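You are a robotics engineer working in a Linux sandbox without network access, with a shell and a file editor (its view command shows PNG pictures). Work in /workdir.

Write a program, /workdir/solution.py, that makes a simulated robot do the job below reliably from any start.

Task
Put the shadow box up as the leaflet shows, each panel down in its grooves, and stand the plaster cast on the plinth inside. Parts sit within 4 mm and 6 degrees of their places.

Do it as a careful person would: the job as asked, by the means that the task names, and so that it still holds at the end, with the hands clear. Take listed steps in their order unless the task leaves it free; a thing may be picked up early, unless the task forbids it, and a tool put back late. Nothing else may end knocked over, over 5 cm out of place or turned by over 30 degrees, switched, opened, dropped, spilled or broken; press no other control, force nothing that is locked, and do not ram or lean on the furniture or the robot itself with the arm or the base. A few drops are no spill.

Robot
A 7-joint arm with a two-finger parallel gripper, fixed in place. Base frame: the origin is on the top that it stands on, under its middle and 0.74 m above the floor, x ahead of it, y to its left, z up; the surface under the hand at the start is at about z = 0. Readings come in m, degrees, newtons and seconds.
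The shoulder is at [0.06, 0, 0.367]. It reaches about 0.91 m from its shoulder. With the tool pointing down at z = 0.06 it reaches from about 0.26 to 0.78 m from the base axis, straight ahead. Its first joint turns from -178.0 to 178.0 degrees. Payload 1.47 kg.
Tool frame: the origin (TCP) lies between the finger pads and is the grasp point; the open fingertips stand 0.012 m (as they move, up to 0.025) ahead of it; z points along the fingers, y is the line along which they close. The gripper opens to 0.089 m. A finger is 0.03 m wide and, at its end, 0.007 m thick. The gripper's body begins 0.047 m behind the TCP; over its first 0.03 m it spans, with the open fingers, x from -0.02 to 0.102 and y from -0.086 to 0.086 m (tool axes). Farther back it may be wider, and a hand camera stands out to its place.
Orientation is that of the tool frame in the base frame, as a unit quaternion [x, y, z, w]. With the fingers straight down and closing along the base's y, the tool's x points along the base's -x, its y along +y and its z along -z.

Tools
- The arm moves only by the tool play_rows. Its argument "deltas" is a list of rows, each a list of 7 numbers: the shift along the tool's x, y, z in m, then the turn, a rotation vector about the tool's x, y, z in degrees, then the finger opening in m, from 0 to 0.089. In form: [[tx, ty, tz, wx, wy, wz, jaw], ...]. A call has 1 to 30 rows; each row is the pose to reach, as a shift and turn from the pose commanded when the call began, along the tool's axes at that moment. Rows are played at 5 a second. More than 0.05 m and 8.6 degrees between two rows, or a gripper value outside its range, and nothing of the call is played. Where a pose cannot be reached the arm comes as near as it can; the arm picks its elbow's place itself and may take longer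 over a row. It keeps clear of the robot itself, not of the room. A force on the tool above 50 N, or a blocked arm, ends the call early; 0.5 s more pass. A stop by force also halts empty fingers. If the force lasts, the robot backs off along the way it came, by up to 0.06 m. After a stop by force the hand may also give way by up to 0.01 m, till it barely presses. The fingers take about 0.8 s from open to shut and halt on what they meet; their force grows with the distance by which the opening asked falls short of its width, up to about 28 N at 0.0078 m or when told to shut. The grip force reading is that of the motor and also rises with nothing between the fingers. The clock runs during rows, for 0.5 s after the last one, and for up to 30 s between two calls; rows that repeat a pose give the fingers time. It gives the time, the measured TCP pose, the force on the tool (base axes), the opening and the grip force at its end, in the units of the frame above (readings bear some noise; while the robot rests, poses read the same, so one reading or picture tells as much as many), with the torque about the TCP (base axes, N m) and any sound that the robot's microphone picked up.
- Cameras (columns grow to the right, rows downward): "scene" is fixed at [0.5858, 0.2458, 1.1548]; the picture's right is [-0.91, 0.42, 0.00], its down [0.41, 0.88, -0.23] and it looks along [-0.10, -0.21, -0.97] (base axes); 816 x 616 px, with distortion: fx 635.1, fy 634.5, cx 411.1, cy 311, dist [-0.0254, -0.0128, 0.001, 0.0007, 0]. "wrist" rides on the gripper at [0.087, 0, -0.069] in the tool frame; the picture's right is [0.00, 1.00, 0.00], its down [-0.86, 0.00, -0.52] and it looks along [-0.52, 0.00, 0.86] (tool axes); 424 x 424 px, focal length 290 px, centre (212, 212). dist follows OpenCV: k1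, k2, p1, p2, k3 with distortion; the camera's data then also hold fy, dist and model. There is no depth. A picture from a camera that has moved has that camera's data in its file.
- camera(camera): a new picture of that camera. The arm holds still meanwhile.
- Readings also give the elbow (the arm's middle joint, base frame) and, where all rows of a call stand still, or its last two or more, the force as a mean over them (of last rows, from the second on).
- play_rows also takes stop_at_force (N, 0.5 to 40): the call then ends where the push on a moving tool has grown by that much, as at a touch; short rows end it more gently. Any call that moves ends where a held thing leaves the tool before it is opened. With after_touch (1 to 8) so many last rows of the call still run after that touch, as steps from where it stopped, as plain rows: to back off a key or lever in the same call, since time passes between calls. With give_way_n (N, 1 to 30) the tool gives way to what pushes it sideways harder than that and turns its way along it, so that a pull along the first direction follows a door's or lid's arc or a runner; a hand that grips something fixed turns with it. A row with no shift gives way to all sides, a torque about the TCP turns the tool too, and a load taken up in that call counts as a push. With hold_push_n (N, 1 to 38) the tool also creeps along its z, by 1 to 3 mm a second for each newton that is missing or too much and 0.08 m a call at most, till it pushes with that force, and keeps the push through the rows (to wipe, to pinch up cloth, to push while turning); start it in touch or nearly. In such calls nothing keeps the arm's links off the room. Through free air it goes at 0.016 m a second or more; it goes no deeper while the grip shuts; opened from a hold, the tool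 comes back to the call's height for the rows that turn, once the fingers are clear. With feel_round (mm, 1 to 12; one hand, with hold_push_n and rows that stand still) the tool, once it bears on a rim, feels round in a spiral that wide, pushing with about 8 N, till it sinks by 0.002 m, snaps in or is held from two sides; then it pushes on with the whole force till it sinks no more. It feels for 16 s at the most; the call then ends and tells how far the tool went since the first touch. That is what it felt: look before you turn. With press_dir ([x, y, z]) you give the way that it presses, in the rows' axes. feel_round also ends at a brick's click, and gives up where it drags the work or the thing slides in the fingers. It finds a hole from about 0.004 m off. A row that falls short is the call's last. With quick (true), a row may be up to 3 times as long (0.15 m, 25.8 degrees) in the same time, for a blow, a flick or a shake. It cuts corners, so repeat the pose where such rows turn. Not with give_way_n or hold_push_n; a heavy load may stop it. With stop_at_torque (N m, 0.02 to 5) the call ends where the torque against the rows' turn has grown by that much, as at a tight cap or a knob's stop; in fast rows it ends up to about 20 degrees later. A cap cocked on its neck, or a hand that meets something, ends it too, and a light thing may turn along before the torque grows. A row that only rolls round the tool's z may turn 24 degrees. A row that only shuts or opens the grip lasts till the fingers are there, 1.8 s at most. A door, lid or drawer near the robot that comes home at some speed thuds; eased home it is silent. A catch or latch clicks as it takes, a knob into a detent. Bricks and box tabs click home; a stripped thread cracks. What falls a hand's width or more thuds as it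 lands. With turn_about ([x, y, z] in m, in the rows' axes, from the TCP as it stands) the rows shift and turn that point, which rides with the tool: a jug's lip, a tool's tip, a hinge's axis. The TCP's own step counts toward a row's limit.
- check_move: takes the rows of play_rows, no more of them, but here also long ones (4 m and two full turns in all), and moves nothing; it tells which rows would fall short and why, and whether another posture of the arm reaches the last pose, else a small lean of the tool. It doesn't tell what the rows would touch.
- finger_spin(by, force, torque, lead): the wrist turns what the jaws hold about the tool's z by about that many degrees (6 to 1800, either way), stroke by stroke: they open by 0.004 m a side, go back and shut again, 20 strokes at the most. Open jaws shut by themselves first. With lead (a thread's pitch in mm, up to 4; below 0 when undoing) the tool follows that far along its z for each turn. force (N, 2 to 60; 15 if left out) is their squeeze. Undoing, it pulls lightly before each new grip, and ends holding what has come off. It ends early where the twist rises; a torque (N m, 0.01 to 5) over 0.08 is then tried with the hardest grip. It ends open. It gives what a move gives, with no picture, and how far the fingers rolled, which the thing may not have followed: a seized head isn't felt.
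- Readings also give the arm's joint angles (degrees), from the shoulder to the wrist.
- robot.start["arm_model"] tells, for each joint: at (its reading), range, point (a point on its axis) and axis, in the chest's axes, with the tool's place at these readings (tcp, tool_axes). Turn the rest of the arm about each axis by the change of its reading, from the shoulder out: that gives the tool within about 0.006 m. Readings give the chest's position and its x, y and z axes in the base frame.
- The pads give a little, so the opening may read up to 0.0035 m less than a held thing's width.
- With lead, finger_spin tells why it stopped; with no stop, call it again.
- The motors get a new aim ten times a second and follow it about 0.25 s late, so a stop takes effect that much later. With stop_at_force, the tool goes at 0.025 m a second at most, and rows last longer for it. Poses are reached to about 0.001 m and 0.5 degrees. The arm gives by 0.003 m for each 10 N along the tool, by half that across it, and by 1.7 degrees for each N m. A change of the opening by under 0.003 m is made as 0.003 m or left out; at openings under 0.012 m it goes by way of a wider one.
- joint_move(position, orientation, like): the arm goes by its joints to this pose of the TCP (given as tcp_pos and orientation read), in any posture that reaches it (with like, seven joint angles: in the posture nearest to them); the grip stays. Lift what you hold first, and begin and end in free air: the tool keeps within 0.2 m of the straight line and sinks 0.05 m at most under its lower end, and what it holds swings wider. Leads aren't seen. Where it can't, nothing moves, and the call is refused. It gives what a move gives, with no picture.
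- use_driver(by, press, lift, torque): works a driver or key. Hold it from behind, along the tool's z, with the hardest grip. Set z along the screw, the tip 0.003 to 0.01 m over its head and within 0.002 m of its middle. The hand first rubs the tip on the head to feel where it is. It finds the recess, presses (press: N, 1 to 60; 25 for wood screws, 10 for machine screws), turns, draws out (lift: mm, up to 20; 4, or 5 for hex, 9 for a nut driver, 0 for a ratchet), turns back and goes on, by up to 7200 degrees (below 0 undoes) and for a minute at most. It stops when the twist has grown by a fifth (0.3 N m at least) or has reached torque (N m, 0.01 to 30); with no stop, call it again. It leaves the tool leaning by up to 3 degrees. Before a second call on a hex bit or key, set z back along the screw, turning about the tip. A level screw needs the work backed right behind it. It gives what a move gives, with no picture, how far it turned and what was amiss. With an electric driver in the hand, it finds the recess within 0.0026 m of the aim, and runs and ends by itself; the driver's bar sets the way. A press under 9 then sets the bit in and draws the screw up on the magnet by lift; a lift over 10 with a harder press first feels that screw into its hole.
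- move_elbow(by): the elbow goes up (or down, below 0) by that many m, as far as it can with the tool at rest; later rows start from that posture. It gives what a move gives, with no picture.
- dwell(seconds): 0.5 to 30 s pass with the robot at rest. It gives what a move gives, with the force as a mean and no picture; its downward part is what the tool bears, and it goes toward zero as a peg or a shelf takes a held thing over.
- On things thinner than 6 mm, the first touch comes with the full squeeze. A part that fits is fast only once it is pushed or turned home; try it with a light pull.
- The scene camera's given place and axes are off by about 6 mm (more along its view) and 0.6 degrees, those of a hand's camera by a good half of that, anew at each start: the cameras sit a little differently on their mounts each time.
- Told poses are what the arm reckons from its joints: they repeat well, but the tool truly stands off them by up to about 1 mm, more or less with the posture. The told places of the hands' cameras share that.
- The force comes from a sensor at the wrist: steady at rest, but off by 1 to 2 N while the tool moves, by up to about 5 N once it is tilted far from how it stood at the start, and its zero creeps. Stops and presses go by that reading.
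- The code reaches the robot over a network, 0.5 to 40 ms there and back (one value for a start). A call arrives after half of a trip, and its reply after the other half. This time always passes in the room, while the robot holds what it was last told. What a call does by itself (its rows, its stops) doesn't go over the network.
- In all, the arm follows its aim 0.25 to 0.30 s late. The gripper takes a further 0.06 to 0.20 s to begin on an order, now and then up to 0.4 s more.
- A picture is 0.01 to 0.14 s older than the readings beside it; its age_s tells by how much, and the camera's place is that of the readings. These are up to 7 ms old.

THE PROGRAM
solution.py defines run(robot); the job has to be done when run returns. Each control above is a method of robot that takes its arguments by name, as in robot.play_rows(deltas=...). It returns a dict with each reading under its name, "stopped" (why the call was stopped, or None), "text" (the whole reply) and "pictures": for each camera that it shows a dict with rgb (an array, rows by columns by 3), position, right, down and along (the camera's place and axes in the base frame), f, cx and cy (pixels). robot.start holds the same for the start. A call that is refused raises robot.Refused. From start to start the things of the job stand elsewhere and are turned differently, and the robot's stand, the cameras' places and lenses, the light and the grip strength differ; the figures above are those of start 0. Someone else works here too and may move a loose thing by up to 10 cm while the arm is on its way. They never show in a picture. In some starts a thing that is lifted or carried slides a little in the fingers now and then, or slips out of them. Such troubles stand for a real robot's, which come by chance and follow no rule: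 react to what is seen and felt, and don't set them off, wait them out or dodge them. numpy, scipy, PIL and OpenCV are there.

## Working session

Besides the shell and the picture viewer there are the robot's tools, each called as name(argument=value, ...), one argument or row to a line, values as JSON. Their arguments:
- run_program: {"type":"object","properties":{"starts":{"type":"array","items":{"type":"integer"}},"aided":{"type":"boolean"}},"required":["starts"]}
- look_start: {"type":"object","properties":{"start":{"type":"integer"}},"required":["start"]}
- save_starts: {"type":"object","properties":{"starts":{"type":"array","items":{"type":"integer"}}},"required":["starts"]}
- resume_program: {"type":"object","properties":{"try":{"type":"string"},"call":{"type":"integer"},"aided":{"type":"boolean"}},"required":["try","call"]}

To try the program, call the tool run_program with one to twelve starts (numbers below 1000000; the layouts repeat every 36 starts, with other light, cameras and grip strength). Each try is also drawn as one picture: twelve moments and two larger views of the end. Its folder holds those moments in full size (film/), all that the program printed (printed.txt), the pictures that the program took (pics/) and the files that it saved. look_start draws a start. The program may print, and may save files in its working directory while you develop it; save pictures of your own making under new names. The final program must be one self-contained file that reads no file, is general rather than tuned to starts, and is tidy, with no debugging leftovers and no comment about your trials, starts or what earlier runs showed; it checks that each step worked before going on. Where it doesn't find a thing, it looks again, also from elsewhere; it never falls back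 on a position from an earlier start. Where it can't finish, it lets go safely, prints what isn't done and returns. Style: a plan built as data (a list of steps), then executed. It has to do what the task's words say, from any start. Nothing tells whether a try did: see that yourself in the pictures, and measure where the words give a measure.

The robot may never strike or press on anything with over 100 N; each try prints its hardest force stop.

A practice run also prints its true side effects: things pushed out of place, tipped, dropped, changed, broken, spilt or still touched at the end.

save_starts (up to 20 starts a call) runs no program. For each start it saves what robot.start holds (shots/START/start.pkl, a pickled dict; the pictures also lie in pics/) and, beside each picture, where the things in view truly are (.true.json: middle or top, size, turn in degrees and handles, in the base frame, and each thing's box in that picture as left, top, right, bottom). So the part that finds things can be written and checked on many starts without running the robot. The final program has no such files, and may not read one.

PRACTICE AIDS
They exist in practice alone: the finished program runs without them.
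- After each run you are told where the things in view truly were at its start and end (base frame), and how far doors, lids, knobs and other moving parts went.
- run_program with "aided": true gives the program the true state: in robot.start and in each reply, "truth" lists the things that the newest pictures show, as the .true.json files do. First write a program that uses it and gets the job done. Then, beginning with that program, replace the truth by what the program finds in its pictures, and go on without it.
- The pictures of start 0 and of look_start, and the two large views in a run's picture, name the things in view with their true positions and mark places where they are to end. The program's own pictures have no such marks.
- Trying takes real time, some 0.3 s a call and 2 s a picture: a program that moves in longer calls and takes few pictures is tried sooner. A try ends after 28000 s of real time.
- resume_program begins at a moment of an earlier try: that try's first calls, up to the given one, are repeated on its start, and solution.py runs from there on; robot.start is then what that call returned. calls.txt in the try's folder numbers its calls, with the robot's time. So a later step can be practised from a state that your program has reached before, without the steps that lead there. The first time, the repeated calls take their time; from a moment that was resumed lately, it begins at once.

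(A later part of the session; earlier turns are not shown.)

```bash
cd /workdir && cat src/40_arm.py src/50_bench.py
```

```text
# ---------------------------------------------------------------- the arm

EASY = 5.0
ELBOW_ROOM = 0.145


class Trouble(Exception):
    """A step didn't work out."""


class Refusal(Trouble):
    """The robot wouldn't make a move."""


class Kinematics:
    """Picks postures with the elbow up and the joints clear of their limits; rear holds the ways in which the wall may lie."""

    def __init__(self, start):
        model = start["arm_model"]
        chest = pose(start["chest position"], np.transpose(start["chest axes"]))
        self.rear = unit(np.array([[-1, -1, 0], [-1, 0, 0], [-1, 1, 0]]))
        self.at = np.radians(model["at"])
        self.limits = np.radians(model["range"]) + np.radians([4, -4])
        self.points = apply(chest, model["point"])
        self.axes = unit(np.array(model["axis"]) @ chest[:3, :3].T)
        self.tool = chest @ pose(model["tcp"], Rotation.from_matrix(np.transpose(model["tool_axes"])).as_matrix())

    def forward(self, joints):
        """The tool's pose, and a point and the direction of each joint's axis."""
        rotation, offset, points, axes = np.eye(3), np.zeros(3), np.empty((7, 3)), np.empty((7, 3))
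        for i, angle in enumerate(joints - self.at):
            points[i], axes[i] = rotation @ self.points[i] + offset, rotation @ self.axes[i]
            rotation = rotation @ cv2.Rodrigues(self.axes[i] * angle)[0]
            offset = points[i] - rotation @ self.points[i]
        return pose(offset, rotation) @ self.tool, points, axes

    def forearm(self, joints):
        """Points along the middle of the forearm, from the wrist to the elbow."""
        _, points, axes = self.forward(joints)
        return np.r_[points[4] - np.arange(0, 0.3, 0.04)[:, None] * axes[4], points[3:4]]

    def descend(self, target, joints):
        scale = np.array([1, 1, 1, 0.3, 0.3, 0.3])
        low, high = self.limits.T
        for _ in range(30):
            frame, points, axes = self.forward(joints)
            miss = scale * np.append(target[:3, 3] - frame[:3, 3], cv2.Rodrigues(target[:3, :3] @ frame[:3, :3].T)[0])
            if miss @ miss < (0.3 * MM) ** 2:
                return joints
            slopes = np.hstack([np.cross(axes, frame[:3, 3] - points), axes]).T * scale[:, None]
            for _ in range(2):
                step = slopes.T @ np.linalg.solve(slopes @ slopes.T + 3e-4 * np.eye(6), miss)
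                slopes[:, (step < 0) & (joints <= low) | (step > 0) & (joints >= high)] = 0
            joints = np.clip(joints + step * min(1, 0.5 / (abs(step).max() + 1e-9)), low, high)
        return None

    def backward(self, joints):
        """How far the elbow goes towards the wall."""
        return (self.rear @ self.forward(joints)[1][3]).max()

    def strain(self, joints):
        """Grows with an elbow that is swung or near the wall, a stretched or folded arm and a wrist that is straight or near its limits."""
        j, backward = np.degrees(joints), self.backward(joints)
        return (max(0, backward - 0.125) / 0.02 + max(0, backward - ELBOW_ROOM) / 0.002
                + abs(j[2]) / 60 + abs(j[4]) / 120 + 4 * (abs(j[4]) > 120) + max(0, -50 - j[1]) / 10
                + max(0, 48 - j[3]) / 12 + max(0, 28 - j[3]) + max(0, j[3] - 163) / 5
                + max(0, abs(j[6]) - 150) / 15 + max(0, -75 - j[5]) / 10 + max(0, 17 - abs(j[5])) / 5)

    def plan(self, *targets):
        """The strain and the joint angles of the easiest posture that reaches all these poses in turn.

        Close to the base the wrist may have to be flipped, so that the hand hangs in under the forearm."""
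        wrist = targets[0][:3, 3] - 0.25 * targets[0][:3, 2] - self.points[0]
        azimuth = heading(wrist)
        roll = wrap(azimuth - heading(targets[0][:3, 1]) - 90)
        seeds = [(0, [azimuth, 10, 0, 115, 0, 55, np.clip(roll, -160, 160)])]
        seeds += [(0.8, [azimuth - swing, 10, swing, 115, 0, 55, roll if abs(roll) < 120 else 150 * np.sign(swing)])
                  for swing in (35, -35)]
        if min(np.hypot(*target[:2, 3]) for target in targets) < 0.32:
            seeds += [(6, [azimuth + 30 * side, -15, -30 * side, 140, 160 * side, -55, wrap(roll + 195 * side)]) for side in (1, -1)]
        best = np.inf, None
        for least, seed in seeds:
            postures = [np.radians(seed)]
            for target in targets:
                if best[0] > least and postures[-1] is not None:
                    postures.append(self.descend(target, postures[-1]))
            if len(postures) > 1 and postures[-1] is not None:
                whirl = np.degrees(np.ptp([joints[4] for joints in postures[1:]]))
                best = min(best, (max(map(self.strain, postures[1:])) + max(0, whirl - 15) / 12, postures[1:]), key=lambda way: way[0])
        return best

    def posture(self, *targets):
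        postures = self.plan(*targets)[1]
        if postures is None:
            raise Trouble("a pose is out of reach")
        return np.degrees(postures[0])


class Arm:
    """Moves the robot and keeps its latest readings."""

    def __init__(self, robot):
        self.robot = robot
        self.state = robot.start
        self.kinematics = Kinematics(robot.start)
        self.jaw = min(robot.start["opening"], 0.089)
        self.mount_error = np.eye(4)
        self.bias = np.zeros(3)
        self.aim = self.tool

    @property
    def tool(self):
        """The tool's pose, reckoned like the places of the camera."""
        return pose(self.state["tcp_pos"] + self.bias, Rotation.from_quat(self.state["orientation"]).as_matrix())

    @property
    def opening(self):
        return self.state["opening"]

    def look(self):
        view = View(self.robot.camera(camera="wrist")["pictures"]["wrist"], self.opening, self.mount_error)
        change = view.tool[:3, 3] - self.tool[:3, 3]
        self.bias, self.aim = self.bias + change, pose(change) @ self.aim
        return view

    @property
    def joints(self):
        return np.array(self.state["joint angles"])

    def command(self, control, **arguments):
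        try:
            self.state = control(**arguments)
        except self.robot.Refused as refusal:
            raise Refusal(f"a move was refused ({refusal})") from None

    def reach(self, target, joints):
        """Goes to a pose by the joints, through free air; gives the reason if it was stopped."""
        self.command(self.robot.joint_move, position=(target[:3, 3] - self.bias).tolist(),
                     orientation=Rotation.from_matrix(target[:3, :3]).as_quat().tolist(), like=joints.tolist())
        self.aim = self.tool if self.state["stopped"] else target
        return self.state["stopped"]

    def stages(self, end):
        """Joint angles in short steps towards quite another posture, with the arm held high and the wrist nearly straight."""
        start, azimuth = self.joints, heading(self.tool[:3, 3])
        marks, stages = [start], []
        if abs(start[2]) > 70:
            marks += [[start[0], 0, start[2], 105, *start[4:]], [wrap(start[0] + start[2]), 0, 0, 105, *start[4:]]]
        for share, side in ((0, start), (0.5, start), (0.5, end), (1, end)):
            between = np.clip(start + share * (end - start), -166, 166)
            marks.append([azimuth, -20, 0, 130, between[4], 20 * np.sign(side[5]), between[6]])
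        for last, mark in zip(marks, marks[1:]):
            stages += list(np.linspace(last, mark, int(abs(np.subtract(mark, last))[:4].max() / 65) + 2)[1:])
        return stages

    def play(self, steps, **options):
        """Plays rows and keeps track of the pose that is commanded after them."""
        self.command(self.robot.play_rows, deltas=[[*step[:3].tolist(), *np.degrees(step[3:]).tolist(), float(self.jaw)] for step in steps],
                     **options)
        stopped, last = self.state["stopped"], steps[-1]
        if "hold_push_n" in options:
            self.aim = self.tool
        elif not stopped:
            self.aim = twist(untwist(self.aim @ twist(last)))
            if apart(self.aim, self.tool, 8, 4) > 1:
                stopped, self.aim = "the arm fell short", self.tool
        elif "on the row's line" in stopped:
            self.aim = self.aim @ twist(last * (apply(inv(self.aim), self.tool[:3, 3]) @ last[:3]) / (last[:3] @ last[:3]))
        else:
            self.aim = self.tool
        return stopped

    def glide(self, target, speed=0.15, **options):
        """Goes straight to a pose; gives the reason if it was stopped."""
        step = untwist(inv(self.aim) @ target)
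        rows = int(max(np.linalg.norm(step[:3]) / min(speed / 5, 0.045), np.linalg.norm(step[3:]) / (7 * DEG))) + 1
        if rows > 30:
            return self.glide(self.aim @ twist(step / 2), speed, **options) or self.glide(target, speed, **options)
        return self.play(step * np.linspace(0, 1, rows + 1)[1:, None], **options)

    def line(self, target, *later):
        """Poses along the straight way to a pose, with the hand rolling the way that its last joint allows."""
        start, joints = self.aim, self.kinematics.posture(target, *later)
        allowed = heading(target[:3, 3]) - heading(start[:3, 3]) - joints[6] + self.joints[6]
        roll = allowed + wrap(heading(target[:3, 1]) - heading(start[:3, 1]) - allowed)
        tip = untwist(turn("z", -roll) @ target @ inv(start))[3:]
        way = target[:3, 3] - start[:3, 3]
        count = int(max(np.linalg.norm(way) / 0.025, np.hypot(roll, np.linalg.norm(tip) / DEG) / 7)) + 1
        return [upright(start[:3, 3] + s * way, s * roll) @ twist(np.r_[0, 0, 0, s * tip]) @ pose(axes=start[:3, :3])
                for s in np.linspace(0, 1, count + 1)]

    def rows(self, poses):
        """Poses in short steps through all of these."""
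        rows = []
        for last, target in zip([self.aim, *poses], poses):
            step = untwist(inv(last) @ target)
            count = int(max(np.linalg.norm(step[:3]) / 0.035, np.linalg.norm(step[3:]) / (7.5 * DEG))) + 1
            rows += [last @ twist(step * s) for s in np.linspace(0, 1, count + 1)[1:]]
        return rows

    def can_follow(self, poses):
        """Whether the arm can go through these poses from its posture without straining or whirling a joint."""
        joints = np.radians(self.joints)
        for row in self.rows(poses):
            before, joints = joints, self.kinematics.descend(row, joints)
            if joints is None or abs(joints - before).max() > 17 * DEG or self.kinematics.strain(joints) > EASY:
                return False
        return True

    def follow(self, poses):
        """Goes through a row of poses; gives the reason if it was stopped."""
        rows = self.rows(poses)
        for first in range(0, len(rows), 23):
            stopped = self.play([untwist(inv(self.aim) @ row) for row in rows[first:first + 23]])
            if stopped:
                return stopped
        return None

    def set_jaw(self, opening):
        self.jaw = float(np.clip(opening, 0, 0.089))
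        self.play(np.zeros((2, 6)))


# ---------------------------------------------------------------- what stands where

class Thing:
    """Something on the table. Its pose is None while it is missing; step is the step that it has fulfilled."""

    def __init__(self, kind, frame=None):
        self.kind, self.pose, self.step, self.views, self.astray = kind, frame, None, [], False

    @property
    def solid(self):
        return self.kind.shape, self.pose

    @property
    def middle(self):
        return apply(self.pose, self.kind.middle)


def near(kind, frame, place, metres, degrees):
    """Whether a part at this pose sits at that place, in any of the turns that leave it the same."""
    if np.linalg.norm(apply(frame, kind.middle) - apply(place, kind.middle)) > metres:
        return False
    if len(kind.turns) == len(ROUND):
        return tilt(inv(place) @ frame) < degrees
    return any(np.linalg.norm(untwist(inv(place @ spin) @ frame)[3:]) < degrees * DEG for spin in kind.turns)


def likenesses(thing):
    """The turns of a thing that look much the same; a post that lies may also be the other way round."""
    kind = thing.kind
    return kind.twins + [pose(2 * kind.middle) @ turn("x", 180) @ way for way in kind.twins if kind in POSTS and tilt(thing.pose) > 40]


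class Bench:
    """All that is known of the things on the table."""

    def __init__(self):
        self.floor, self.leaflet = Thing(FLOOR), Thing(LEAFLET)
        self.parts = [Thing(kind) for kind in KIT]
        self.fixtures = [Thing(STAND, np.eye(4))]
        self.boards, self.grey = [], None

    def others(self, *but):
        things = [*self.fixtures, self.leaflet, self.floor, *self.parts]
        return [thing for thing in things if thing.pose is not None and thing not in but]

    def solids(self, *but):
        return [thing.solid for thing in self.others(*but)]

    def obstacles(self, *but):
        return np.concatenate([apply(thing.pose, thing.kind.skin) for thing in self.others(*but)])

    def ground(self, points):
        """The height of the table or board under each point."""
        heights = np.zeros(len(points))
        for frame, half in self.boards:
            heights[(abs(apply(inv(frame), points)[:, :2]) < half).all(1)] = BOARD_TOP
        return heights

    def on_table(self, points):
        """Which points lie among the things that stand on the table, and so surely over it."""
        outlines = [apply(frame, np.c_[rectangle(*2 * half), np.zeros(4)]) for frame, half in self.boards]
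        outlines += [apply(thing.pose, thing.kind.shape.corners) for thing in (self.floor, self.fixtures[0])]
        sides = ConvexHull(np.concatenate(outlines)[:, :2]).equations
        return (points[..., :2] @ sides[:, :2].T + sides[:, 2]).max(-1) < 0

    def built(self):
        return [part for part in self.parts if part.step]

    def undone(self):
        return [step for step in PLAN if all(part.step is not step for part in self.parts)]

    def move_floor(self, frame):
        for part in self.built():
            part.pose = frame @ inv(self.floor.pose) @ part.pose
        self.floor.pose = frame

    def identify(self, thing, views, leeway, ways):
        """Fits a thing to the views in each of these turns, which look alike, and gives the best fit."""
        if thing.kind in PANELS and tilt(thing.pose) < 5:
            leeway = leeway * [1, 1, 0.05, 0.5, 0.1, 1]
        axes = upright(thing.middle, heading(thing.pose[:3, 0]))
        return max((fit(views, [(thing.kind.shape, thing.pose @ way)], leeway, self.solids(thing), axes) for way in ways),
                   key=lambda result: result.score)

    def calibrate(self, views):
        """Fits the floor and the camera's seat on the hand together, beginning from several seats."""
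        mount_error, outcomes = views[0].mount_error, []
        for x, y in itertools.product((-4 * MM, 0, 4 * MM), repeat=2):
            mount_error[:] = shift(x, y)
            result = fit(views, [self.floor.solid], spread((5, 5, 0.3), (0.03, 0.03, 2)),
                         mount_leeway=spread((2.5, 2.5, 5), (0.4, 0.4, 0.4)), widths=(6, 4, 2.5, 1.5, 0.9, 0.6))
            outcomes.append((result, mount_error.copy()))
        result, mount_error[:] = max(outcomes, key=lambda outcome: outcome[0].score)
        trace("cal", result, mount_error, [round(outcome[0].share, 2) for outcome in outcomes])
        self.floor.pose = result.pose
        self.floor.pose = self.identify(self.floor, views, spread((1, 1, 0.05), (0.02, 0.02, 0.3)), FLOOR.twins).pose

    def find(self, finder, thing, spots, fallen=False):
        """Searches for a missing thing and notes its pose if it shows."""
        kind = thing.kind
        ways = kind.rests + kind.falls if fallen else kind.rests
        frame, merit = finder.locate(kind, ways, spots, 2.0 if fallen else 0.6)
        trace("find", kind.name, float(merit), frame)
        if merit < 0.35:
            return
        thing.pose = frame
        if kind in PANELS and not fallen:
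            thing.pose = upright((*frame[:2, 3], kind.rests[0][0][2, 3]), heading(frame[:3, 0]))
        if kind is FLOOR:
            thing.pose = upright((*frame[:2, 3], FLOOR_TOP), heading(frame[:3, 0]))
            thing.pose = self.identify(thing, finder.views, spread((5, 5, 0.1), (0.02, 0.02, 2)), kind.twins).pose
        elif kind is not LEAFLET:
            result = self.identify(thing, finder.views, spread((3, 3, 3), (3, 2, 3)), likenesses(thing))
            trace("   fit", result, result.pose)
            thing.pose = result.pose if result.share > 0.35 and (not fallen or finder.free(kind, result.pose[None])[0]) else None
        if thing.pose is not None and kind in PANELS and thing.pose[2, 2] < 0:
            thing.pose = thing.pose @ pose(2 * kind.middle) @ turn("x", 180)
        if thing.pose is not None:
            finder.add(thing.solid)
            thing.views, thing.astray = finder.views if fallen else [], fallen

    def add_fixtures(self, finder, kind):
        """Notes the holders of the panels, the blocks under the roof or the rack of the posts, once those have been found."""
        fixtures = []
        standing = [part for part in self.parts if part.pose is not None]
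        for part in standing:
            if kind is WHITE_PANEL and part.kind in PANELS or kind is part.kind is ROOF:
                ground = upright(part.middle * [1, 1, 0], heading(part.pose[:3, 0]))
                fixtures += [Thing(BLOCK if kind is ROOF else HOLDER, ground @ shift(side * part.kind.skin[:, 0].max())) for side in (-0.6, 0.6)]
        feet = np.array([part.middle * [1, 1, 0] for part in standing if part.kind in POSTS])
        if kind is CORNER_POST and len(feet) == 4:
            fixtures.append(Thing(RACK, upright(feet.mean(0), heading(np.linalg.svd(feet - feet.mean(0))[2][0]))))
        for fixture in fixtures:
            self.fixtures.append(fixture)
            finder.add(fixture.solid)

    def find_boards(self, finder):
        ticks = np.arange(-1, 1, 0.005)
        points = np.stack(np.meshgrid(ticks, ticks, [BOARD_TOP]), -1).reshape(-1, 3)
        votes = np.zeros(len(points))
        for scan in finder.scans:
            scan.prepare(BOARD)
            votes += scan.coloured(points) * (np.linalg.norm(points - scan.view.camera[:3, 3], axis=1) < 0.9)
        blue = cv2.morphologyEx(np.uint8(votes > 0).reshape(len(ticks), -1), cv2.MORPH_OPEN, np.ones((3, 3)))
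        blue = cv2.morphologyEx(blue, cv2.MORPH_CLOSE, np.ones((9, 9)))
        for outline in sorted(cv2.findContours(blue, cv2.RETR_EXTERNAL, cv2.CHAIN_APPROX_SIMPLE)[0], key=cv2.contourArea)[-2:]:
            middle, size, yaw = cv2.minAreaRect(np.float32(ticks[outline]))
            self.boards.append((upright((*middle, 0), yaw), np.array(size) / 2))
            trace("board", *self.boards[-1])

    def take_stock(self, views):
        """Finds the parts as they are laid out."""
        finder = Finder(views, self.grey, self.solids())
        self.find(finder, self.leaflet, spots_near(self.floor.middle, 0.65))
        for part in self.parts:
            self.find(finder, part, spots_near(self.floor.middle, 0.62))
            self.add_fixtures(finder, part.kind)
        self.find_boards(finder)

    def review(self, views, spots):
        """Checks the parts that may have moved against new views, and searches these spots for all that are missing."""
        for part in self.parts:
            if part.pose is not None and (not part.step or part.kind in (CAST, RAIL, ROOF)):
                result = fit(views, [part.solid], spread((2, 2, 1), (0.5, 0.5, 1)), self.solids(part))
                trace("review", part.kind.name, result, inv(part.pose) @ result.pose)
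                if result.sought > 18 and result.share < (0.6 if part.step and part.kind is not CAST else 0.35):
                    part.pose = part.step = None
        finder = Finder(views, self.grey, self.solids())
        for part in self.parts:
            if part.pose is None:
                self.find(finder, part, spots, fallen=True)
                self.judge(part)

    def judge(self, part):
        """Notes which step a part fulfils as it stands, if any, and gives that step."""
        part.step = None
        if part.pose is not None:
            part.step = next((step for step in self.undone() if step.kind is part.kind
                              and near(part.kind, part.pose, self.floor.pose @ step.place, 4 * MM, 6)), None)
        if part.step:
            part.pose, part.views = self.floor.pose @ part.step.place, []
        return part.step
```

```bash
cd /workdir && cat src/60_planner.py
```

```text
# ---------------------------------------------------------------- choosing grips and ways

def approach(tool, distance):
    """The pose from which the hand comes to this one: from above, and the last of the way along the fingers."""
    along = min(distance, 0.065)
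    return shift(z=distance - along) @ tool @ shift(z=-along)


def over(place, height, yaw, lean):
    """A pose for looking at a place from above, within the arm's easy reach; the yaw counts from the way out to it."""
    return turn("z", heading(place)) @ hand_pose((np.clip(np.hypot(*place[:2]), 0.35, 0.72), 0, height), yaw, lean)


def squared(part):
    """The part's pose as the jaws will take it: a round part's y is level."""
    if part.kind not in (PLINTH, CAST):
        return part.pose
    z = part.pose[:3, 2]
    y = unit(np.cross(UP, z)) if tilt(part.pose) > 6 else unit(np.cross(z, [1, 0, 0]))
    return pose(part.pose[:3, 3], np.c_[np.cross(y, z), y, z])


def level(tool, middle, most):
    """Turns a grip about the part's middle till the jaws close level, if that takes at most so many degrees."""
    roll = np.degrees(np.arcsin(tool[2, 1]))
    if abs(roll) > most:
        return tool
    axis = unit(np.cross(tool[:3, 1], UP))
    return pose(middle) @ twist(np.r_[0, 0, 0, -roll * DEG * axis]) @ pose(-middle) @ tool


def room(solids, obstacles):
    """How far the obstacle points keep from the solids, up to 3 cm."""
    least = 0.03
    for shape, frame in solids:
        low, high = shape.bounds()
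        points = apply(inv(frame), obstacles)
        least = shape.distance(points[((points > low - least) & (points < high + least)).all(1)]).min(initial=least)
    return least


def settled(kind, frame):
    """The pose with the same axes in which a thing rests on the table at the origin."""
    frame = pose(axes=frame[:3, :3]) @ pose(-kind.middle)
    return shift(z=-apply(frame, kind.skin)[:, 2].min()) @ frame


class Grip:
    """A hold on a particular part, with the opening to come in with."""

    def __init__(self, part, hold, gap):
        self.part, self.hold, self.opening = part, hold, min(hold.span + 2 * gap, 0.089)

    def tool(self):
        kind = self.part.kind
        return level(squared(self.part) @ self.hold.way_in, self.part.middle, 0 if kind in PANELS else 20 if kind in (*POSTS, CAST) else 6)


class Planner:
    def __init__(self, arm, bench):
        self.arm, self.bench = arm, bench
        self.failed = []

    def awkwardness(self, tool, opening, obstacles, rise=0.11, most_strain=EASY, most_dip=0.0):
        """The cost of bringing the tool to this pose; infinite if it can't be done."""
        hand = hand_shape(round(opening, 3))
        corners = apply(tool, hand.corners)
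        dip = max(0, (self.bench.ground(corners) + 0.5 * MM - corners[:, 2]).max())
        if tool[2, 2] > -0.4 or dip > most_dip:
            return np.inf
        nearby, least = obstacles[np.linalg.norm(obstacles[:, :2] - tool[:2, 3], axis=1) < 0.3], np.inf
        for back in (0, 0.015, 0.03, 0.05, 0.075, 0.11):
            least = min(least, room([(hand, approach(tool, back))], nearby))
            if least < 0.7 * MM:
                return np.inf
        strain, postures = self.arm.kinematics.plan(approach(tool, rise), tool)
        if strain > most_strain:
            return np.inf
        forearm = self.arm.kinematics.forearm(postures[-1])
        if min(forearm[:, 2].min(), cdist(forearm, obstacles[np.hypot(*obstacles[:, :2].T) > 0.13]).min()) < 0.075:
            return np.inf
        return strain + 3 * max(0, 1 - least / 0.012) ** 2 + 1.5 * dip / MM

    def rate(self, part, hold, obstacles):
        """The cost of taking a part like this, with the fingers coming in closer to it where there is little room."""
        for extra, gap in enumerate((part.kind.gap, (part.kind.gap + 2.5 * MM) / 2, 2.5 * MM)):
            grip = Grip(part, hold, gap)
            tool = grip.tool()
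            cost = self.awkwardness(tool, grip.opening, obstacles, most_dip=3 * MM * (part.kind is RAIL)) + extra * 0.7
            if np.isfinite(cost):
                break
        if np.isfinite(cost) and (room([(hand_shape(round(grip.opening, 3)), hold.way_in)], part.kind.skin) < 0.5 * MM
                                  or room([(bite_shape(grip.opening, hold.width), tool)], obstacles) < 0):
            cost = np.inf
        return cost + 4 * sum(apart(other, tool, 15, 25) < 1 for other in self.failed), grip

    def goal(self, step, part, in_hand, opening, known=None):
        """The cheapest of the turns in which the part may go to its place; a post may be parked there turned wrongly."""
        obstacles, known = self.bench.obstacles(part), {} if known is None else known
        ways = [(0, spin) for spin in step.kind.turns] + [(8 if tilt(part.pose) < 40 else 2, spin) for spin in step.kind.twins[1:] if step.kind in POSTS]
        least, best = np.inf, step.place
        for cost, spin in ways:
            if cost < least - 0.2:
                tool = self.bench.floor.pose @ step.place @ spin @ inv(in_hand)
                key = opening, *np.round(tool, 4).flat
                if key not in known:
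                    known[key] = self.awkwardness(tool, opening, obstacles, max(0.11, step.kind.entry + 0.035), 2 * EASY)
                if cost + known[key] < least:
                    least, best = cost + known[key], step.place @ spin
        return least, best

    def choose(self, step, parts):
        """The easiest grip on one of these parts for a step, if there is any."""
        least, best = np.inf, None
        for part in parts:
            obstacles, known = self.bench.obstacles(part), {}
            for hold in step.kind.holds:
                if hold.cost > least - 0.2:
                    break
                cost, grip = self.rate(part, hold, obstacles)
                cost += hold.cost
                if cost < least - 0.2 and hold.direct:
                    cost += self.goal(step, part, inv(hold.on_part), grip.opening, known)[0]
                if cost < least - 0.2:
                    least, best = cost, grip
        trace("choose", float(least), best and best.hold.way_in, best and best.opening, best and best.hold.direct)
        return best

    def berth(self, part, stance, opening, needs):
        """A free place nearby where a part can be set down in this stance and one tool pose of each group reached."""
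        bench, here = self.bench, self.arm.tool[:3, 3]
        obstacles = bench.obstacles(part)
        flat = cKDTree(obstacles[:, :2])
        footprint = np.unique(np.round(apply(stance, part.kind.skin) * [1, 1, 0] / 0.012), axis=0) * 0.012
        spots = spots_near(here, 0.5)[::7]
        spots = spots[abs(np.hypot(*spots.T) - 0.48) < 0.17]
        places = []
        for yaw in range(0, 360, 20):
            points = np.c_[spots, np.zeros(len(spots))][:, None] + apply(turn("z", yaw), footprint)
            clearance = np.minimum(flat.query(points[..., :2], distance_upper_bound=0.08)[0].min(1), 0.08)
            ground = bench.ground(points.reshape(-1, 3)).reshape(len(spots), -1)
            for i in np.nonzero((clearance > 0.02) & bench.on_table(points).all(1) & (np.ptp(ground, axis=1) == 0))[0]:
                place = upright((*spots[i], ground[i, 0]), yaw) @ stance
                twisting = abs(wrap(heading((place @ needs[0][0])[:3, 1]) - heading(self.arm.tool[:3, 1])))
                places.append((5 * np.linalg.norm(spots[i] - here[:2]) + 20 * (0.08 - clearance[i]) + twisting / 150, place))
        least, best = np.inf, None
        for cost, place in sorted(places, key=lambda way: way[0])[:900:3]:
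            for tools in needs:
                if cost < least - 0.3:
                    cost += min(self.awkwardness(place @ tool, opening, obstacles) for tool in tools)
            if cost < least - 0.3:
                least, best = cost, place
        trace("berth", float(least), best, len(places))
        if best is None:
            raise Trouble(f"there is no room to set the {part.kind.name} down")
        return best

    def clearing(self, part):
        """A short way along which a part can be dragged so that it has more room, and the tool's pose on top of it."""
        bench, (shape, frame) = self.bench, part.solid
        skin, obstacles = apply(frame, part.kind.skin), bench.obstacles(part)
        beside = obstacles[obstacles[:, 2] > skin[:, 2].min() + 5 * MM]
        grips = [Grip(part, hold, part.kind.gap) for hold in part.kind.holds[:40]]
        hands = [(hand_shape(round(grip.opening, 3)), grip.tool()) for grip in grips if grip.tool()[2, 2] < -0.4][:6]
        nearby = obstacles[np.linalg.norm(obstacles - part.middle, axis=1) < 0.35]
        now, ways = room([part.solid], beside), []
        tippy = tilt(frame) < 10 and np.ptp(skin[:, 2]) > 0.06
        for length, way in itertools.product((0.025, 0.045, 0.07, 0.1), (turn("z", yaw)[:3, 0] for yaw in range(0, 360, 20))):
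            rooms = [room([(shape, pose(share * length * way) @ frame)], beside) for share in (0.15, 0.4, 0.7, 1)]
            if not tippy and min(rooms) > min(now, 4 * MM) - MM and bench.on_table(part.middle + length * way):
                for_hand = max((room([(hand, pose(length * way) @ tool)], nearby) for hand, tool in hands), default=0)
                ways.append((min(for_hand, 0.015) + 0.5 * rooms[-1] + 0.2 * rooms[1] - 0.1 * length, length * way))
        extent = (part.kind.skin[:, 0].max() - 0.015) * frame[:3, 0]
        pads = np.c_[rectangle(0.03, 0.014), np.full(4, fingertip(0))]
        for lean, (_, way) in itertools.product((0, 20, 35, 50), sorted(ways, key=lambda way: -way[0])[:6]):
            leaning, options = twist(np.r_[0, 0, 0, lean * DEG * unit(np.cross(UP, way))]), []
            for share, yaw in itertools.product((0, 0.5, -0.5, 0.9, -0.9), range(0, 360, 30)):
                tool, spot = leaning @ hand_pose((0, 0, 0), yaw), part.middle + share * extent
                tips = apply(tool, pads)
                spot[2] = skin[np.hypot(*(skin - spot)[:, :2].T) < 0.012, 2].max(initial=spot[2])
                tool = pose(spot - tips[tips[:, 2] < tips[:, 2].min() + 2 * MM].mean(0)) @ tool
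                cost = self.awkwardness(tool, 0, obstacles)
                if np.isfinite(cost):
                    options.append((cost + self.awkwardness(pose(way) @ tool, 0, obstacles) + 2 * abs(share), tool))
            cost, tool = min(options, key=lambda option: option[0], default=(np.inf, None))
            if np.isfinite(cost):
                return tool, way
        part.pose = None
        raise Trouble(f"there is no way to take the {part.kind.name}")

    def route(self, poses, held, in_hand):
        """Raises the poses of a straight way for the held part as far as the things in between ask."""
        target = poses[-1].copy()
        obstacles, hand = self.bench.obstacles(held), hand_shape(round(self.arm.opening, 3))
        heights = []
        for tool in poses:
            tool[2, 3] = min(poses[0][2, 3], target[2, 3]) if tool is not poses[0] else tool[2, 3]
            nearby = obstacles[np.linalg.norm(obstacles[:, :2] - tool[:2, 3], axis=1) < 0.3]
            tool[2, 3] += max(0, 0.04 - apply(tool @ in_hand, held.kind.skin)[:, 2].min())
            while tool[2, 3] < 0.5 and room([(hand, tool), *((held.kind.shape, shift(z=-sag) @ tool @ in_hand) for sag in (0, 0.02))],
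                                            nearby) < 0.025:
                tool[2, 3] += 0.01
            heights.append(tool[2, 3])
        heights = maximum_filter1d(heights, 3)
        heights[-1] = max(heights[-1], target[2, 3])
        for tool, height in zip(poses, np.minimum(np.maximum.accumulate(heights), np.maximum.accumulate(heights[::-1])[::-1])):
            tool[2, 3] = height
        return poses + [target]
```

```bash
cd /workdir && sed -n 1,270p src/70_job.py
```

```text
# ---------------------------------------------------------------- the job

CLEAR_HEIGHT = 0.23
MOST_WEIGHT = 3.0
SWEEP = -54, 80
NUDGES = [(0, 0, 0), (0, 0, 0), (0, 0, 0.5), (0, 0, -0.5), (0, 0, 0), (0, 0, 0),
          (1.5, 0, 0), (-1.5, 0, 0), (0, 1.2, 0), (0, -1.2, 0), (3, 0, 0), (-3, 0, 0)]


class Job:
    def __init__(self, robot):
        self.arm, self.bench = Arm(robot), Bench()
        self.planner = Planner(self.arm, self.bench)
        self.grip = self.in_hand = self.origin = None

    @property
    def held(self):
        return self.grip and self.grip.part

    # ---- moving

    def check_hold(self):
        lost = "left the tool" in (self.arm.state["stopped"] or "")
        if self.held and (lost or self.arm.opening < 0.8 * self.grip.hold.width - 1.7 * MM):
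            trace("LOST", self.arm.state["text"])
            name, self.held.pose, self.grip = self.held.kind.name, None, None
            raise Trouble(f"the {name} slipped out of the fingers")

    def went(self, stopped):
        self.check_hold()
        if stopped:
            raise Trouble(f"the arm was stopped: {stopped}")

    def move(self, target, speed=0.2):
        self.went(self.arm.glide(target, speed))

    def touch(self, target, force, speed=0.025):
        """Goes towards a pose till something is met; tells whether it was."""
        stopped = self.arm.glide(target, speed, stop_at_force=force)
        self.check_hold()
        return bool(stopped)

    def headroom(self, tool):
        """The shift up that takes the hand and what it holds clear over all things."""
        points = np.r_[hand_shape(0.089).corners, [0.04 * UP], apply(self.in_hand, self.held.kind.skin) if self.held else np.zeros((0, 3))]
        return max(0, CLEAR_HEIGHT - apply(tool, points)[:, 2].min()) * UP

    def aloft(self, tool):
        """The pose over this one from which the arm may swing, drawn in or out as its reach demands."""
        rise, outward = self.headroom(tool), unit(tool[:3, 3] * [1, 1, 0])
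        _, pull = min((self.arm.kinematics.plan(pose(rise + pull * outward) @ tool, tool)[0] + 25 * abs(pull), abs(pull), pull)
                      for pull in (0, -0.03, 0.03, -0.06, 0.06, -0.09, 0.1))[1:]
        return pose(rise + pull * outward) @ tool

    def rise(self, extra=0.0):
        """Takes the hand up clear of all things; at the end of the arm's reach it may fall a little short."""
        top = self.aloft(shift(z=extra) @ self.arm.aim)
        if top[2, 3] > self.arm.aim[2, 3] + 0.01:
            stopped = self.arm.glide(top, 0.2)
            self.went(stopped if self.arm.aim[2, 3] < top[2, 3] - 0.03 - extra else None)

    def pass_through(self, postures):
        for joints in postures:
            tool = self.arm.kinematics.forward(np.radians(joints))[0]
            with contextlib.suppress(Refusal):
                self.went(self.arm.reach(pose(self.headroom(tool)) @ tool, joints))

    def travel(self, target, *later):
        """Up, across by the joints and down to a pose, in a posture that also reaches the later poses."""
        arm, end = self.arm, self.aloft(target)
        self.rise()
        joints = arm.kinematics.posture(end, target, *later)
        backward = max(map(arm.kinematics.backward, np.radians(np.linspace(arm.joints, joints, 7)[2:-2])))
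        if abs(joints - arm.joints)[[2, 4]].max() > 100 or backward > ELBOW_ROOM + 0.008:
            trace("unwind", arm.joints, joints)
            self.pass_through(arm.stages(joints))
        elif abs(joints - arm.joints)[6] > 120 and max(arm.aim[2, 2], end[2, 2]) > -0.98:
            self.pass_through(np.linspace(arm.joints, joints, 4)[1:-1])
        try:
            self.went(arm.reach(end, joints))
        except Refusal:
            trace("REFUSED", end)
            poses = arm.line(end, target, *later)
            if arm.can_follow(poses):
                self.went(arm.follow(poses))
            else:
                self.pass_through(arm.stages(joints))
                self.went(arm.reach(end, joints))
        if not np.allclose(end, target):
            self.move(target)

    def carry(self, target, *later):
        """Takes the held part to a pose by the straight way, or else by the joints."""
        poses = self.planner.route(self.arm.line(target, *later), self.held, self.in_hand)
        if self.arm.can_follow([*poses, *later]):
            stopped = self.arm.follow(poses)
            self.check_hold()
            if not stopped:
                return
            trace("SHORT", self.arm.state["text"])
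        trace("JOINTS")
        self.travel(target, *later)

    # ---- looking

    def look(self):
        view = self.arm.look()
        if self.held:
            self.held.pose = view.tool @ self.in_hand
        return view

    def look_round(self, azimuths, radius, height):
        """Views straight down from an arc about the robot."""
        self.arm.jaw = 0.089
        here = heading(self.arm.tool[:3, 3])
        self.rise(0.04)
        views = []
        for azimuth in sorted(azimuths, reverse=here > np.mean(azimuths)):
            self.travel(turn("z", azimuth) @ hand_pose((radius, 0, height), 0, 35))
            views.append(self.look())
        return views

    def survey(self):
        """Finds the floor, learns from it how the camera truly sits, and then finds the rest."""
        bench, views = self.bench, []
        for azimuths, radius, height in (((-25, 0, 25), 0.45, 0.54), ((-50, -15, 15, 50), 0.42, 0.48)):
            views += self.look_round(azimuths, radius, height)
            bench.grey = np.median(np.concatenate([tint(view.image)[:280:4, ::4].reshape(-1, 3) for view in views]), 0)
            bench.find(Finder(views, bench.grey, bench.solids()), bench.floor, spots_near(np.zeros(2), 0.8))
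            if bench.floor.pose is not None:
                break
        else:
            raise Trouble("the stage floor isn't to be seen")
        place, close = bench.floor.middle, []
        for yaw, lean, height in ((130, 0, 0.27), (45, 15, 0.265), (-45, 15, 0.265), (-130, 0, 0.27)):
            with contextlib.suppress(Refusal):
                self.travel(over(place, height, yaw, lean))
                close.append(self.look())
        bench.calibrate(views + close)
        views = self.look_round(heading(place) + np.linspace(*SWEEP, 6), 0.47, 0.54)
        bench.grey = np.median(np.concatenate([tint(view.image)[:280:4, ::4].reshape(-1, 3) for view in views]), 0)
        bench.take_stock(views + close)
        if len(bench.boards) == 2:
            across = unit(np.cross(UP, bench.boards[0][0][:3, 3] - bench.boards[1][0][:3, 3]))
            self.arm.kinematics.rear = -np.sign(across @ place) * across[None]

    def search(self, kind):
        """Looks the table over again, first near the hand and then everywhere, till no part of this kind is missing."""
        bench, spot = self.bench, self.arm.tool[:3, 3]
        sweep = heading(bench.floor.middle) + np.array(SWEEP)
        azimuths = np.clip(heading(spot), *sweep + [20, -20]) + np.array([-20, 0, 20])
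        bench.review(self.look_round(azimuths, np.clip(np.hypot(*spot[:2]) - 0.03, 0.44, 0.6), 0.46), spots_near(spot, 0.3))
        for count, radius, height in ((7, 0.44, 0.5), (8, 0.56, 0.45)):
            if any(part.kind is kind and part.pose is None for part in bench.parts):
                bench.review(self.look_round(np.linspace(*sweep, count), radius, height), spots_near(bench.floor.middle, 0.7))

    def measure(self, view, z_leeway):
        """Finds where the held part sits in the fingers; it may have slid. Tells whether it was made out well."""
        part, gripped = self.held, view.tool @ inv(self.grip.hold.on_part)
        result = fit([view], [part.solid], spread((2, 0.7, z_leeway), (0.5, 1.5, 0.5)), axes=view.tool)
        trace("held", result, inv(view.tool) @ result.move @ view.tool)
        starts = slides(view, part.kind.shape, shift(z=-0.014) @ gripped, spread((26, 0.6, 26), (0.4, 8 if part.kind is CAST else 4, 0.5)))
        starts += [shift(z=-sag * MM) @ gripped for sag in range(7, 42, 7)]
        ways = [fit([view], [(part.kind.shape, start)], spread((2, 0.7, 3), (0.5, 1.5, 0.5)), axes=view.tool) for start in (part.pose, *starts)]
        doubt = max(3, 0.15 * max(result.score, ways[0].score))
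        trace("ways", round(result.score), [round(way.score) for way in ways])
        result = max((result, *ways), key=lambda way: way.score - doubt * (apart(way.pose, result.pose, 5, 4) > 1))
        trace("slid", result, inv(view.tool) @ result.pose @ inv(self.in_hand), round(result.score))
        part.pose, self.in_hand = result.pose, inv(view.tool) @ result.pose
        return result.share > 0.5

    def sight(self, view, step):
        """Where the floor stands as this view shows it, judged by all that is built on it."""
        bench = self.bench
        built = [bench.floor, *bench.built()]
        solids, others = [thing.solid for thing in built], bench.solids(*built)
        result = fit([view], solids, spread((1.5, 1.5, 0.05), (0.02, 0.02, 0.4)), others)
        trace("built", result, inv(bench.floor.pose) @ result.pose)
        if result.share < 0.5:
            wider = fit([view], solids, spread((8, 8, 0.05), (0.02, 0.02, 3)), others)
            trace("WIDER", wider, inv(bench.floor.pose) @ wider.pose)
            result = wider if wider.share > result.share + 0.15 else result
        floor = result.pose if result.sought > 100 or view.tool[2, 2] < -0.9 else bench.floor.pose
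        if result.sought > 80 and result.share > 0.5 and apart(floor, bench.floor.pose, 2.5, 1) > 1:
            trace("FLOOR MOVED")
            bench.move_floor(floor)
        if step.kind is CAST:
            plinth = next(part for part in built if part.kind is PLINTH)
            found = fit([view], [(PLINTH.shape, floor @ plinth.step.place)], spread((0.6, 0.6, 0.01), (0.01, 0.01, 0.01)),
                        bench.solids(plinth), axes=floor, wide=False)
            trace("plinth", found, untwist(inv(floor) @ found.move @ floor)[:2] / MM)
            return found.move @ floor if found.sought > 20 else floor
        return floor

    # ---- taking parts

    def refine(self, part, view, leeway, ways=(np.eye(4),)):
        """Fits a loose part to all its views, with a new one; if it isn't there, it counts as missing."""
        part.views = part.views + [view]
        result = self.bench.identify(part, part.views, leeway, ways)
        trace("pick", result, inv(part.pose) @ result.pose)
        if result.share < (0.5 if part.kind in (*POSTS, RAIL, ROOF) and len(part.views) == 1 else 0.35):
            part.pose = None
            raise Trouble(f"the {part.kind.name} isn't where it was")
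        part.pose = result.pose

    def confirm(self, part, view, tolerance=0.006):
        """Checks with a new view that a part still lies where it was just seen."""
        axes = upright(part.middle, heading(part.pose[:3, 0]))
        result = fit([view], [part.solid], spread((5, 5, 0.3), (0.3, 0.3, 1.5)), self.bench.solids(part), axes)
        trace("still", result, inv(part.pose) @ result.pose)
        if result.sought > 30 and (result.share < 0.3 or np.linalg.norm(apply(result.move, part.middle) - part.middle) > tolerance):
            part.pose = None
            self.move(approach(self.arm.aim, 0.05))
            raise Trouble(f"the {part.kind.name} has been moved")

    def inspect(self, part):
        """Has a close look at a part from above."""
        self.arm.jaw = 0.089
        self.travel(over(part.middle, 0.27, 0, 20))
        view = self.look()
        self.confirm(part, view, 0.02)
        self.refine(part, view, spread((5, 5, 2), (2, 2, 5)))

    def candidates(self, step):
        """The loose parts that would do for a step; one that has gone astray comes first, as it may be in the way."""
        parts = [part for part in self.bench.parts if part.kind is step.kind and not part.step and part.pose is not None]
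        return [part for part in parts if part.astray] or parts

    def close_in(self, step):
        """Brings the hand over a part for a step and has a close look; gives the grip, if there is any."""
        grip = self.planner.choose(step, self.candidates(step))
        if grip is None:
            self.inspect(self.candidates(step)[0])
            grip = self.planner.choose(step, self.candidates(step))
        for _ in range(4):
            if grip is None:
                break
            self.arm.jaw = min(0.089, grip.opening + 0.02)
            above = approach(grip.tool(), 0.11)
            self.planner.failed.append(grip.tool())
            self.travel(above, grip.tool())
            part, before, view = grip.part, grip.part.pose, self.look()
            self.confirm(part, view, 0.02)
            self.refine(part, view, spread((5, 5, 2), (2, 2, 5)), likenesses(part))
            self.planner.failed.pop()
            cost, grip = self.planner.rate(part, grip.hold, self.bench.obstacles(part))
            if apart(before, part.pose, 15, 15) > 1 or not np.isfinite(cost):
                grip = self.planner.choose(step, self.candidates(step))
            if grip and grip.part is part and apart(above, approach(grip.tool(), 0.11), 30, 20) < 1:
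                self.move(approach(grip.tool(), 0.11))
                return grip
        return None

    def pick(self, grip):
        """Takes a part after a second, closer look and lifts it a little."""
        arm, part, hold = self.arm, grip.part, grip.hold
        arm.jaw = grip.opening
        self.went(arm.follow([approach(grip.tool(), 0.065), approach(grip.tool(), hold.clear)]))
        view = self.look()
        self.confirm(part, view)
        self.refine(part, view, spread((2, 2, 2), (1, 1, 1)))
        tool, part.views = grip.tool(), []
        self.planner.failed.append(tool)
        self.move(approach(tool, hold.clear))
        tare = arm.state["force"][2]
        if self.touch(tool, 7) and np.linalg.norm(arm.tool[:3, 3] - tool[:3, 3]) > 4 * MM:
            trace("met", untwist(inv(arm.tool) @ tool)[:3] / MM, arm.state["force"])
            part.pose = None
            self.withdraw(grip.opening)
```

```bash
cd /workdir && sed -n 271,530p src/70_job.py
```

```text
            raise Trouble(f"the fingers met something on their way to the {part.kind.name}")
        if part.kind in (RAIL, ROOF):
            self.confirm(part, self.look())
        arm.set_jaw(0)
        trace("grip", arm.opening, arm.state["force"])
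        if not hold.width - 3.5 * MM < arm.opening < hold.span + 3.5 * MM or arm.opening < 2 * MM:
            self.withdraw(grip.opening)
            part.pose = None
            raise Trouble(f"the fingers missed the {part.kind.name}")
        part.astray = True
        slip = untwist(inv(arm.tool) @ squared(part) @ hold.way_in) * [1, 0, 1, 0, 1, 0]
        self.grip, self.in_hand, self.origin = grip, twist(slip) @ inv(hold.on_part), squared(part)
        if hold.span > hold.width:
            self.move(part.pose @ hold.raised, 0.05)
        self.move(shift(z=0.03) @ arm.aim, 0.04)
        trace("lift", arm.opening, tare - arm.state["force"][2])
        if arm.opening > hold.width + 3.5 * MM or tare - arm.state["force"][2] > MOST_WEIGHT:
            self.touch(shift(z=-0.03) @ arm.aim, 5)
            part.pose = None
            self.withdraw(grip.opening)
            raise Trouble(f"something else came up with the {part.kind.name}")
        self.planner.failed.pop()

    def drag(self, part):
        """Draws a part out of a tight spot with the fingertips on top of it."""
        arm, (tool, way) = self.arm, self.planner.clearing(part)
        trace("drag", tool, way / MM)
        arm.jaw = 0
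        self.travel(approach(tool, 0.1), tool)
        view, before = self.look(), part.middle
        self.confirm(part, view, 0.02)
        self.refine(part, view, spread((4, 4, 2), (2, 2, 4)))
        tool = pose((part.middle - before) * [1, 1, 0]) @ tool
        self.move(approach(shift(z=0.01) @ tool, 0.065))
        self.touch(shift(z=0.01) @ tool, 5)
        if self.touch(shift(z=-0.01) @ tool, 4, 0.015):
            arm.glide(pose(way) @ arm.aim, 0.025, hold_push_n=4, press_dir=(-arm.aim[2, :3]).tolist())
        part.pose = None
        self.move(shift(z=0.01) @ arm.aim)
        self.move(approach(arm.aim, 0.1))

    # ---- putting parts down

    def withdraw(self, opening):
        """Opens the jaws and draws the hand back."""
        self.grip, start = None, self.arm.aim
        self.arm.set_jaw(opening)
        stopped = self.arm.follow([start @ shift(z=-0.015 * i) for i in range(1, 5)] + [approach(start, 0.09)])
        self.went(stopped if np.linalg.norm(self.arm.tool[:3, 3] - start[:3, 3]) < 0.055 else None)

    def set_down(self, tool):
        """Carries the held part to where the tool has this pose and lowers it till it rests."""
        self.carry(shift(z=0.06) @ tool, tool)
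        self.touch(shift(z=-0.02) @ tool, 5)
        self.held.pose = self.arm.tool @ self.in_hand
        trace("set down", untwist(inv(self.arm.tool) @ tool)[:3] / MM)

    def stance(self):
        """The way of standing or lying on the table in which the held part leaves the hand most nearly upright."""
        kind, tool = self.held.kind, inv(self.in_hand)
        lying = [turn(axis, 90 * side) for axis in "xy" for side in (1, -1) if kind in POSTS or kind is CAST and not self.grip.hold.direct]
        return settled(kind, min([*lying, np.eye(4)], key=lambda stance: (stance @ tool)[2, 2]))

    def put_back(self):
        """Returns a post to where it was taken from, if the hand has room there; any other part is set down on a free place."""
        part, opening, place, tool = self.held, self.grip.opening, self.origin, inv(self.in_hand)
        if part.kind not in POSTS or not np.isfinite(self.planner.awkwardness(place @ tool, opening, self.bench.obstacles(part))):
            place = self.planner.berth(part, self.stance(), opening, [[tool]])
        self.set_down(place @ tool)
        part.pose = None
        self.withdraw(opening)

    def shift_grip(self, stance, hold):
        """Stands the held panel on the table and moves the opened jaws along it to another hold."""
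        arm, part, gap = self.arm, self.held, 6 * MM
        place = self.planner.berth(part, settled(part.kind, stance), 0.016, [[inv(self.in_hand)], [hold.on_part]])
        self.set_down(place @ inv(self.in_hand))
        self.grip, part.pose = None, place
        arm.set_jaw(hold.width + 2 * gap)
        tool, top = place @ hold.on_part, apply(place, part.kind.skin)[:, 2].max()
        yaw = heading(tool[:3, 1]) + 90
        self.move(hand_pose((*arm.aim[:2, 3], top - 0.02), yaw), 0.04)
        self.move(hand_pose(tool[:3, 3], yaw), 0.06)
        self.move(tool, 0.04)
        arm.set_jaw(0)
        self.grip, self.in_hand = Grip(part, hold, part.kind.gap), inv(hold.on_part)
        trace("shifted", arm.opening)
        self.move(shift(z=0.03) @ arm.aim, 0.04)

    def regrip_panel(self):
        """Brings the jaws to the usual hold on a panel's top edge, by way of a corner if they are on a side."""
        tool, end = inv(self.in_hand), self.held.kind.skin[:, 0].max()
        side, facing = np.sign(tool[0, 3]), -np.sign(tool[1, 1])
        if tool[2, 2] > -0.45 or tool[2, 3] < -0.04:
            corner = hand_pose((side * (end - 0.02), 0, -0.02), 90 - 90 * facing, -45 * side * facing)
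            self.shift_grip(turn("y", -90 * side), Hold(corner, 4, 0, direct=False))
        self.shift_grip(np.eye(4), next(hold for hold in self.held.kind.holds if hold.on_part[1, 1] * facing < 0))

    def lay_aside(self, step):
        """Lays the held part down where it can be taken with a hold that brings it into its place."""
        part, opening, stance = self.held, self.grip.opening, self.stance()
        later = [hold.on_part for hold in part.kind.holds if hold.direct and (stance @ hold.on_part)[2, 2] < -0.6
                 and apply(stance @ hold.on_part, hand_shape(opening).corners)[:, 2].min() > MM
                 and np.isfinite(self.planner.goal(step, part, inv(hold.on_part), opening)[0])]
        place = self.planner.berth(part, stance, opening, [[self.grip.hold.on_part], later[:3] or [self.grip.hold.on_part]])
        self.set_down(place @ inv(self.in_hand))
        self.withdraw(opening)

    def lower(self, goal):
        """Lowers the held part towards its place till it bears on something; gives how far it then stands above it."""
        arm, kind = self.arm, self.held.kind
        home, foot = goal @ inv(self.in_hand), [0, 0, kind.skin[:, 2].min()]

        def height():
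            trace("down", (apply(arm.tool @ self.in_hand, foot) - apply(goal, foot)) / MM, arm.state["force"], bool(arm.state["stopped"]))
            return apply(arm.tool @ self.in_hand, foot)[2] - apply(goal, foot)[2]

        self.move(shift(z=kind.entry + 0.025) @ home, 0.08)
        if self.touch(shift(z=kind.entry + 0.006) @ home, 5):
            return height()
        tare = arm.state["force"][2]
        if self.touch(shift(z=max(-0.002, kind.entry - 0.008)) @ home, 4, 0.01):
            return height()
        if kind.entry > 0.012 and arm.state["force"][2] - tare > 1.5:
            trace("CAUGHT", arm.state["force"][2] - tare)
            return kind.entry
        if not self.touch(shift(z=-0.008) @ home, 6) and kind in (RAIL, ROOF):
            self.move(shift(z=kind.entry + 0.03) @ home, 0.05)
            raise Trouble(f"the {kind.name} finds nothing to rest on")
        return height()

    def seat(self, step):
        """Brings the held part into its place by sight and touch, lets go and checks how it sits."""
        kind, arm, bench, part = step.kind, self.arm, self.bench, self.held
        z_leeway, place, planned = 0.5 if kind is CAST else 2, None, inv(self.grip.hold.on_part)
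        for attempt, (along, across, yaw) in enumerate(NUDGES):
            go = self.carry if place is None else lambda target, _: self.move(target, 0.08)
            if place is None:
                cost, place = self.planner.goal(step, part, planned, self.grip.opening)
                if attempt and not np.isfinite(cost):
                    raise Trouble(f"the {kind.name} has slid too far in the fingers")
            aside = pose(-0.04 * unit(place[:3, 3] * [1, 1, 0])) if kind in PANELS else np.eye(4)
            go(shift(z=kind.entry + 0.038) @ bench.floor.pose @ aside @ place @ inv(self.in_hand), bench.floor.pose @ place @ inv(self.in_hand))
            view = self.look()
            well_seen = self.measure(view, z_leeway)
            if kind in PANELS:
                slide = untwist(self.in_hand @ self.grip.hold.on_part)
                if (abs(slide) > spread((20, 5, 7), (3, 5, 3))).any() or not well_seen or attempt == 4:
                    trace("SLID", well_seen, self.in_hand @ self.grip.hold.on_part)
                    foot = (self.in_hand - inv(self.grip.hold.on_part))[0] @ [0, 0, -PANEL_HEIGHT * MM, 1]
                    self.in_hand = shift(x=np.clip(foot, -0.025, 0.025) * well_seen) @ inv(self.grip.hold.on_part)
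                    self.regrip_panel()
                    place, planned = None, self.in_hand
                    continue
            elif apart(planned, self.in_hand, 12, 5) > 1:
                trace("REPLAN", inv(planned) @ self.in_hand)
                place, planned = None, self.in_hand
                continue
            goal = self.sight(view, step) @ place
            axes = upright(goal[:3, 3], heading((goal @ inv(self.in_hand))[:3, 1]) + 90)
            proud = self.lower(axes @ upright((along * MM, across * MM, 0), yaw) @ inv(axes) @ goal)
            if proud < 0.4 * kind.entry + 0.5 * MM:
                part.pose = goal
                self.withdraw(self.grip.opening)
                if proud > 2 * MM and kind not in (PLINTH, CAST) and arm.tool[2, 2] < -0.99:
                    self.press_home(part, proud)
                return self.check(part)
            z_leeway = 2
            if abs(proud - kind.entry) < 0.008 and kind is not CAST and arm.tool[2, 2] < -0.9:
                self.in_hand = inv(arm.tool) @ shift(z=kind.entry + 0.3 * MM - proud) @ arm.tool @ self.in_hand
                z_leeway = 0.1
            self.move(shift(z=max(0.02, kind.entry + 0.03 - proud)) @ arm.aim, 0.05)
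        raise Trouble(f"the {kind.name} doesn't go into its place")

    def press_home(self, part, proud):
        """Presses a part that stopped short down with a fingertip, and feels whether it is home then."""
        arm = self.arm
        top = apply(part.pose, [0, 0, part.kind.skin[:, 2].max()])
        tool = pose(top, arm.aim[:3, :3]) @ shift(y=3 * MM, z=-fingertip(0))
        self.move(shift(z=proud + 0.025) @ pose((*arm.aim[:2, 3], tool[2, 3]), tool[:3, :3]))
        arm.set_jaw(0)
        self.move(shift(z=proud + 0.01) @ tool)
        self.touch(shift(z=-0.008) @ tool, 10)
        proud = arm.tool[2, 3] - tool[2, 3]
        trace("press", proud / MM)
        self.move(shift(z=0.025) @ arm.aim)
        arm.jaw = 0.05
        self.move(shift(z=0.04) @ arm.aim)
        if proud > 2.5 * MM:
            part.pose = shift(z=proud) @ part.pose
            raise Trouble(f"the {part.kind.name} sticks above its place")

    def check(self, part):
        """Notes whether a part that has just been put in is seen to sit in its place; a post's grooves show only from above."""
        self.refine(part, self.look(), spread((1, 1, 1), (0.5, 0.5, 1)), part.kind.twins[:4 if part.kind in POSTS else 1])
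        if part.kind not in POSTS or self.arm.tool[2, 2] < -0.8:
            self.bench.judge(part)

    # ---- the plan

    def tackle(self, step):
        """Does the next thing that a step needs."""
        if self.held and self.held.kind in PANELS:
            self.regrip_panel()
        elif self.held:
            return self.put_back()
        elif any(part.kind is step.kind and part.pose is None for part in self.bench.parts):
            return self.search(step.kind)
        else:
            grip = self.close_in(step)
            if grip is None:
                return self.drag(self.candidates(step)[0])
            if self.bench.judge(grip.part):
                return None
            self.pick(grip)
            if not grip.hold.direct:
                if step.kind not in PANELS:
                    return self.lay_aside(step)
                self.regrip_panel()
        self.seat(step)

    def work(self):
        """Carries out the plan; a step that didn't work out is tried again."""
        tries = dict.fromkeys(PLAN, 0)
        while self.bench.undone():
            step = self.bench.undone()[0]
            tries[step] += 1
            if tries[step] > 20:
                raise Trouble(f"the {step.name} couldn't be fitted")
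            print("==", step.name)
            try:
                self.tackle(step)
            except Trouble as trouble:
                print(f"{step.name}: {trouble}")

    def stand_clear(self):
        """Puts back what is still held and raises the hand."""
        try:
            if self.held:
                self.put_back()
            self.rise(0.04)
        except Trouble as trouble:
            print(f"while letting go: {trouble}")


def run(robot):
    job = Job(robot)
    try:
        job.survey()
        job.work()
    except Trouble as trouble:
        print(f"stopped: {trouble}")
    job.stand_clear()
    for step in job.bench.undone():
        print(f"not done: {step.name}")
```

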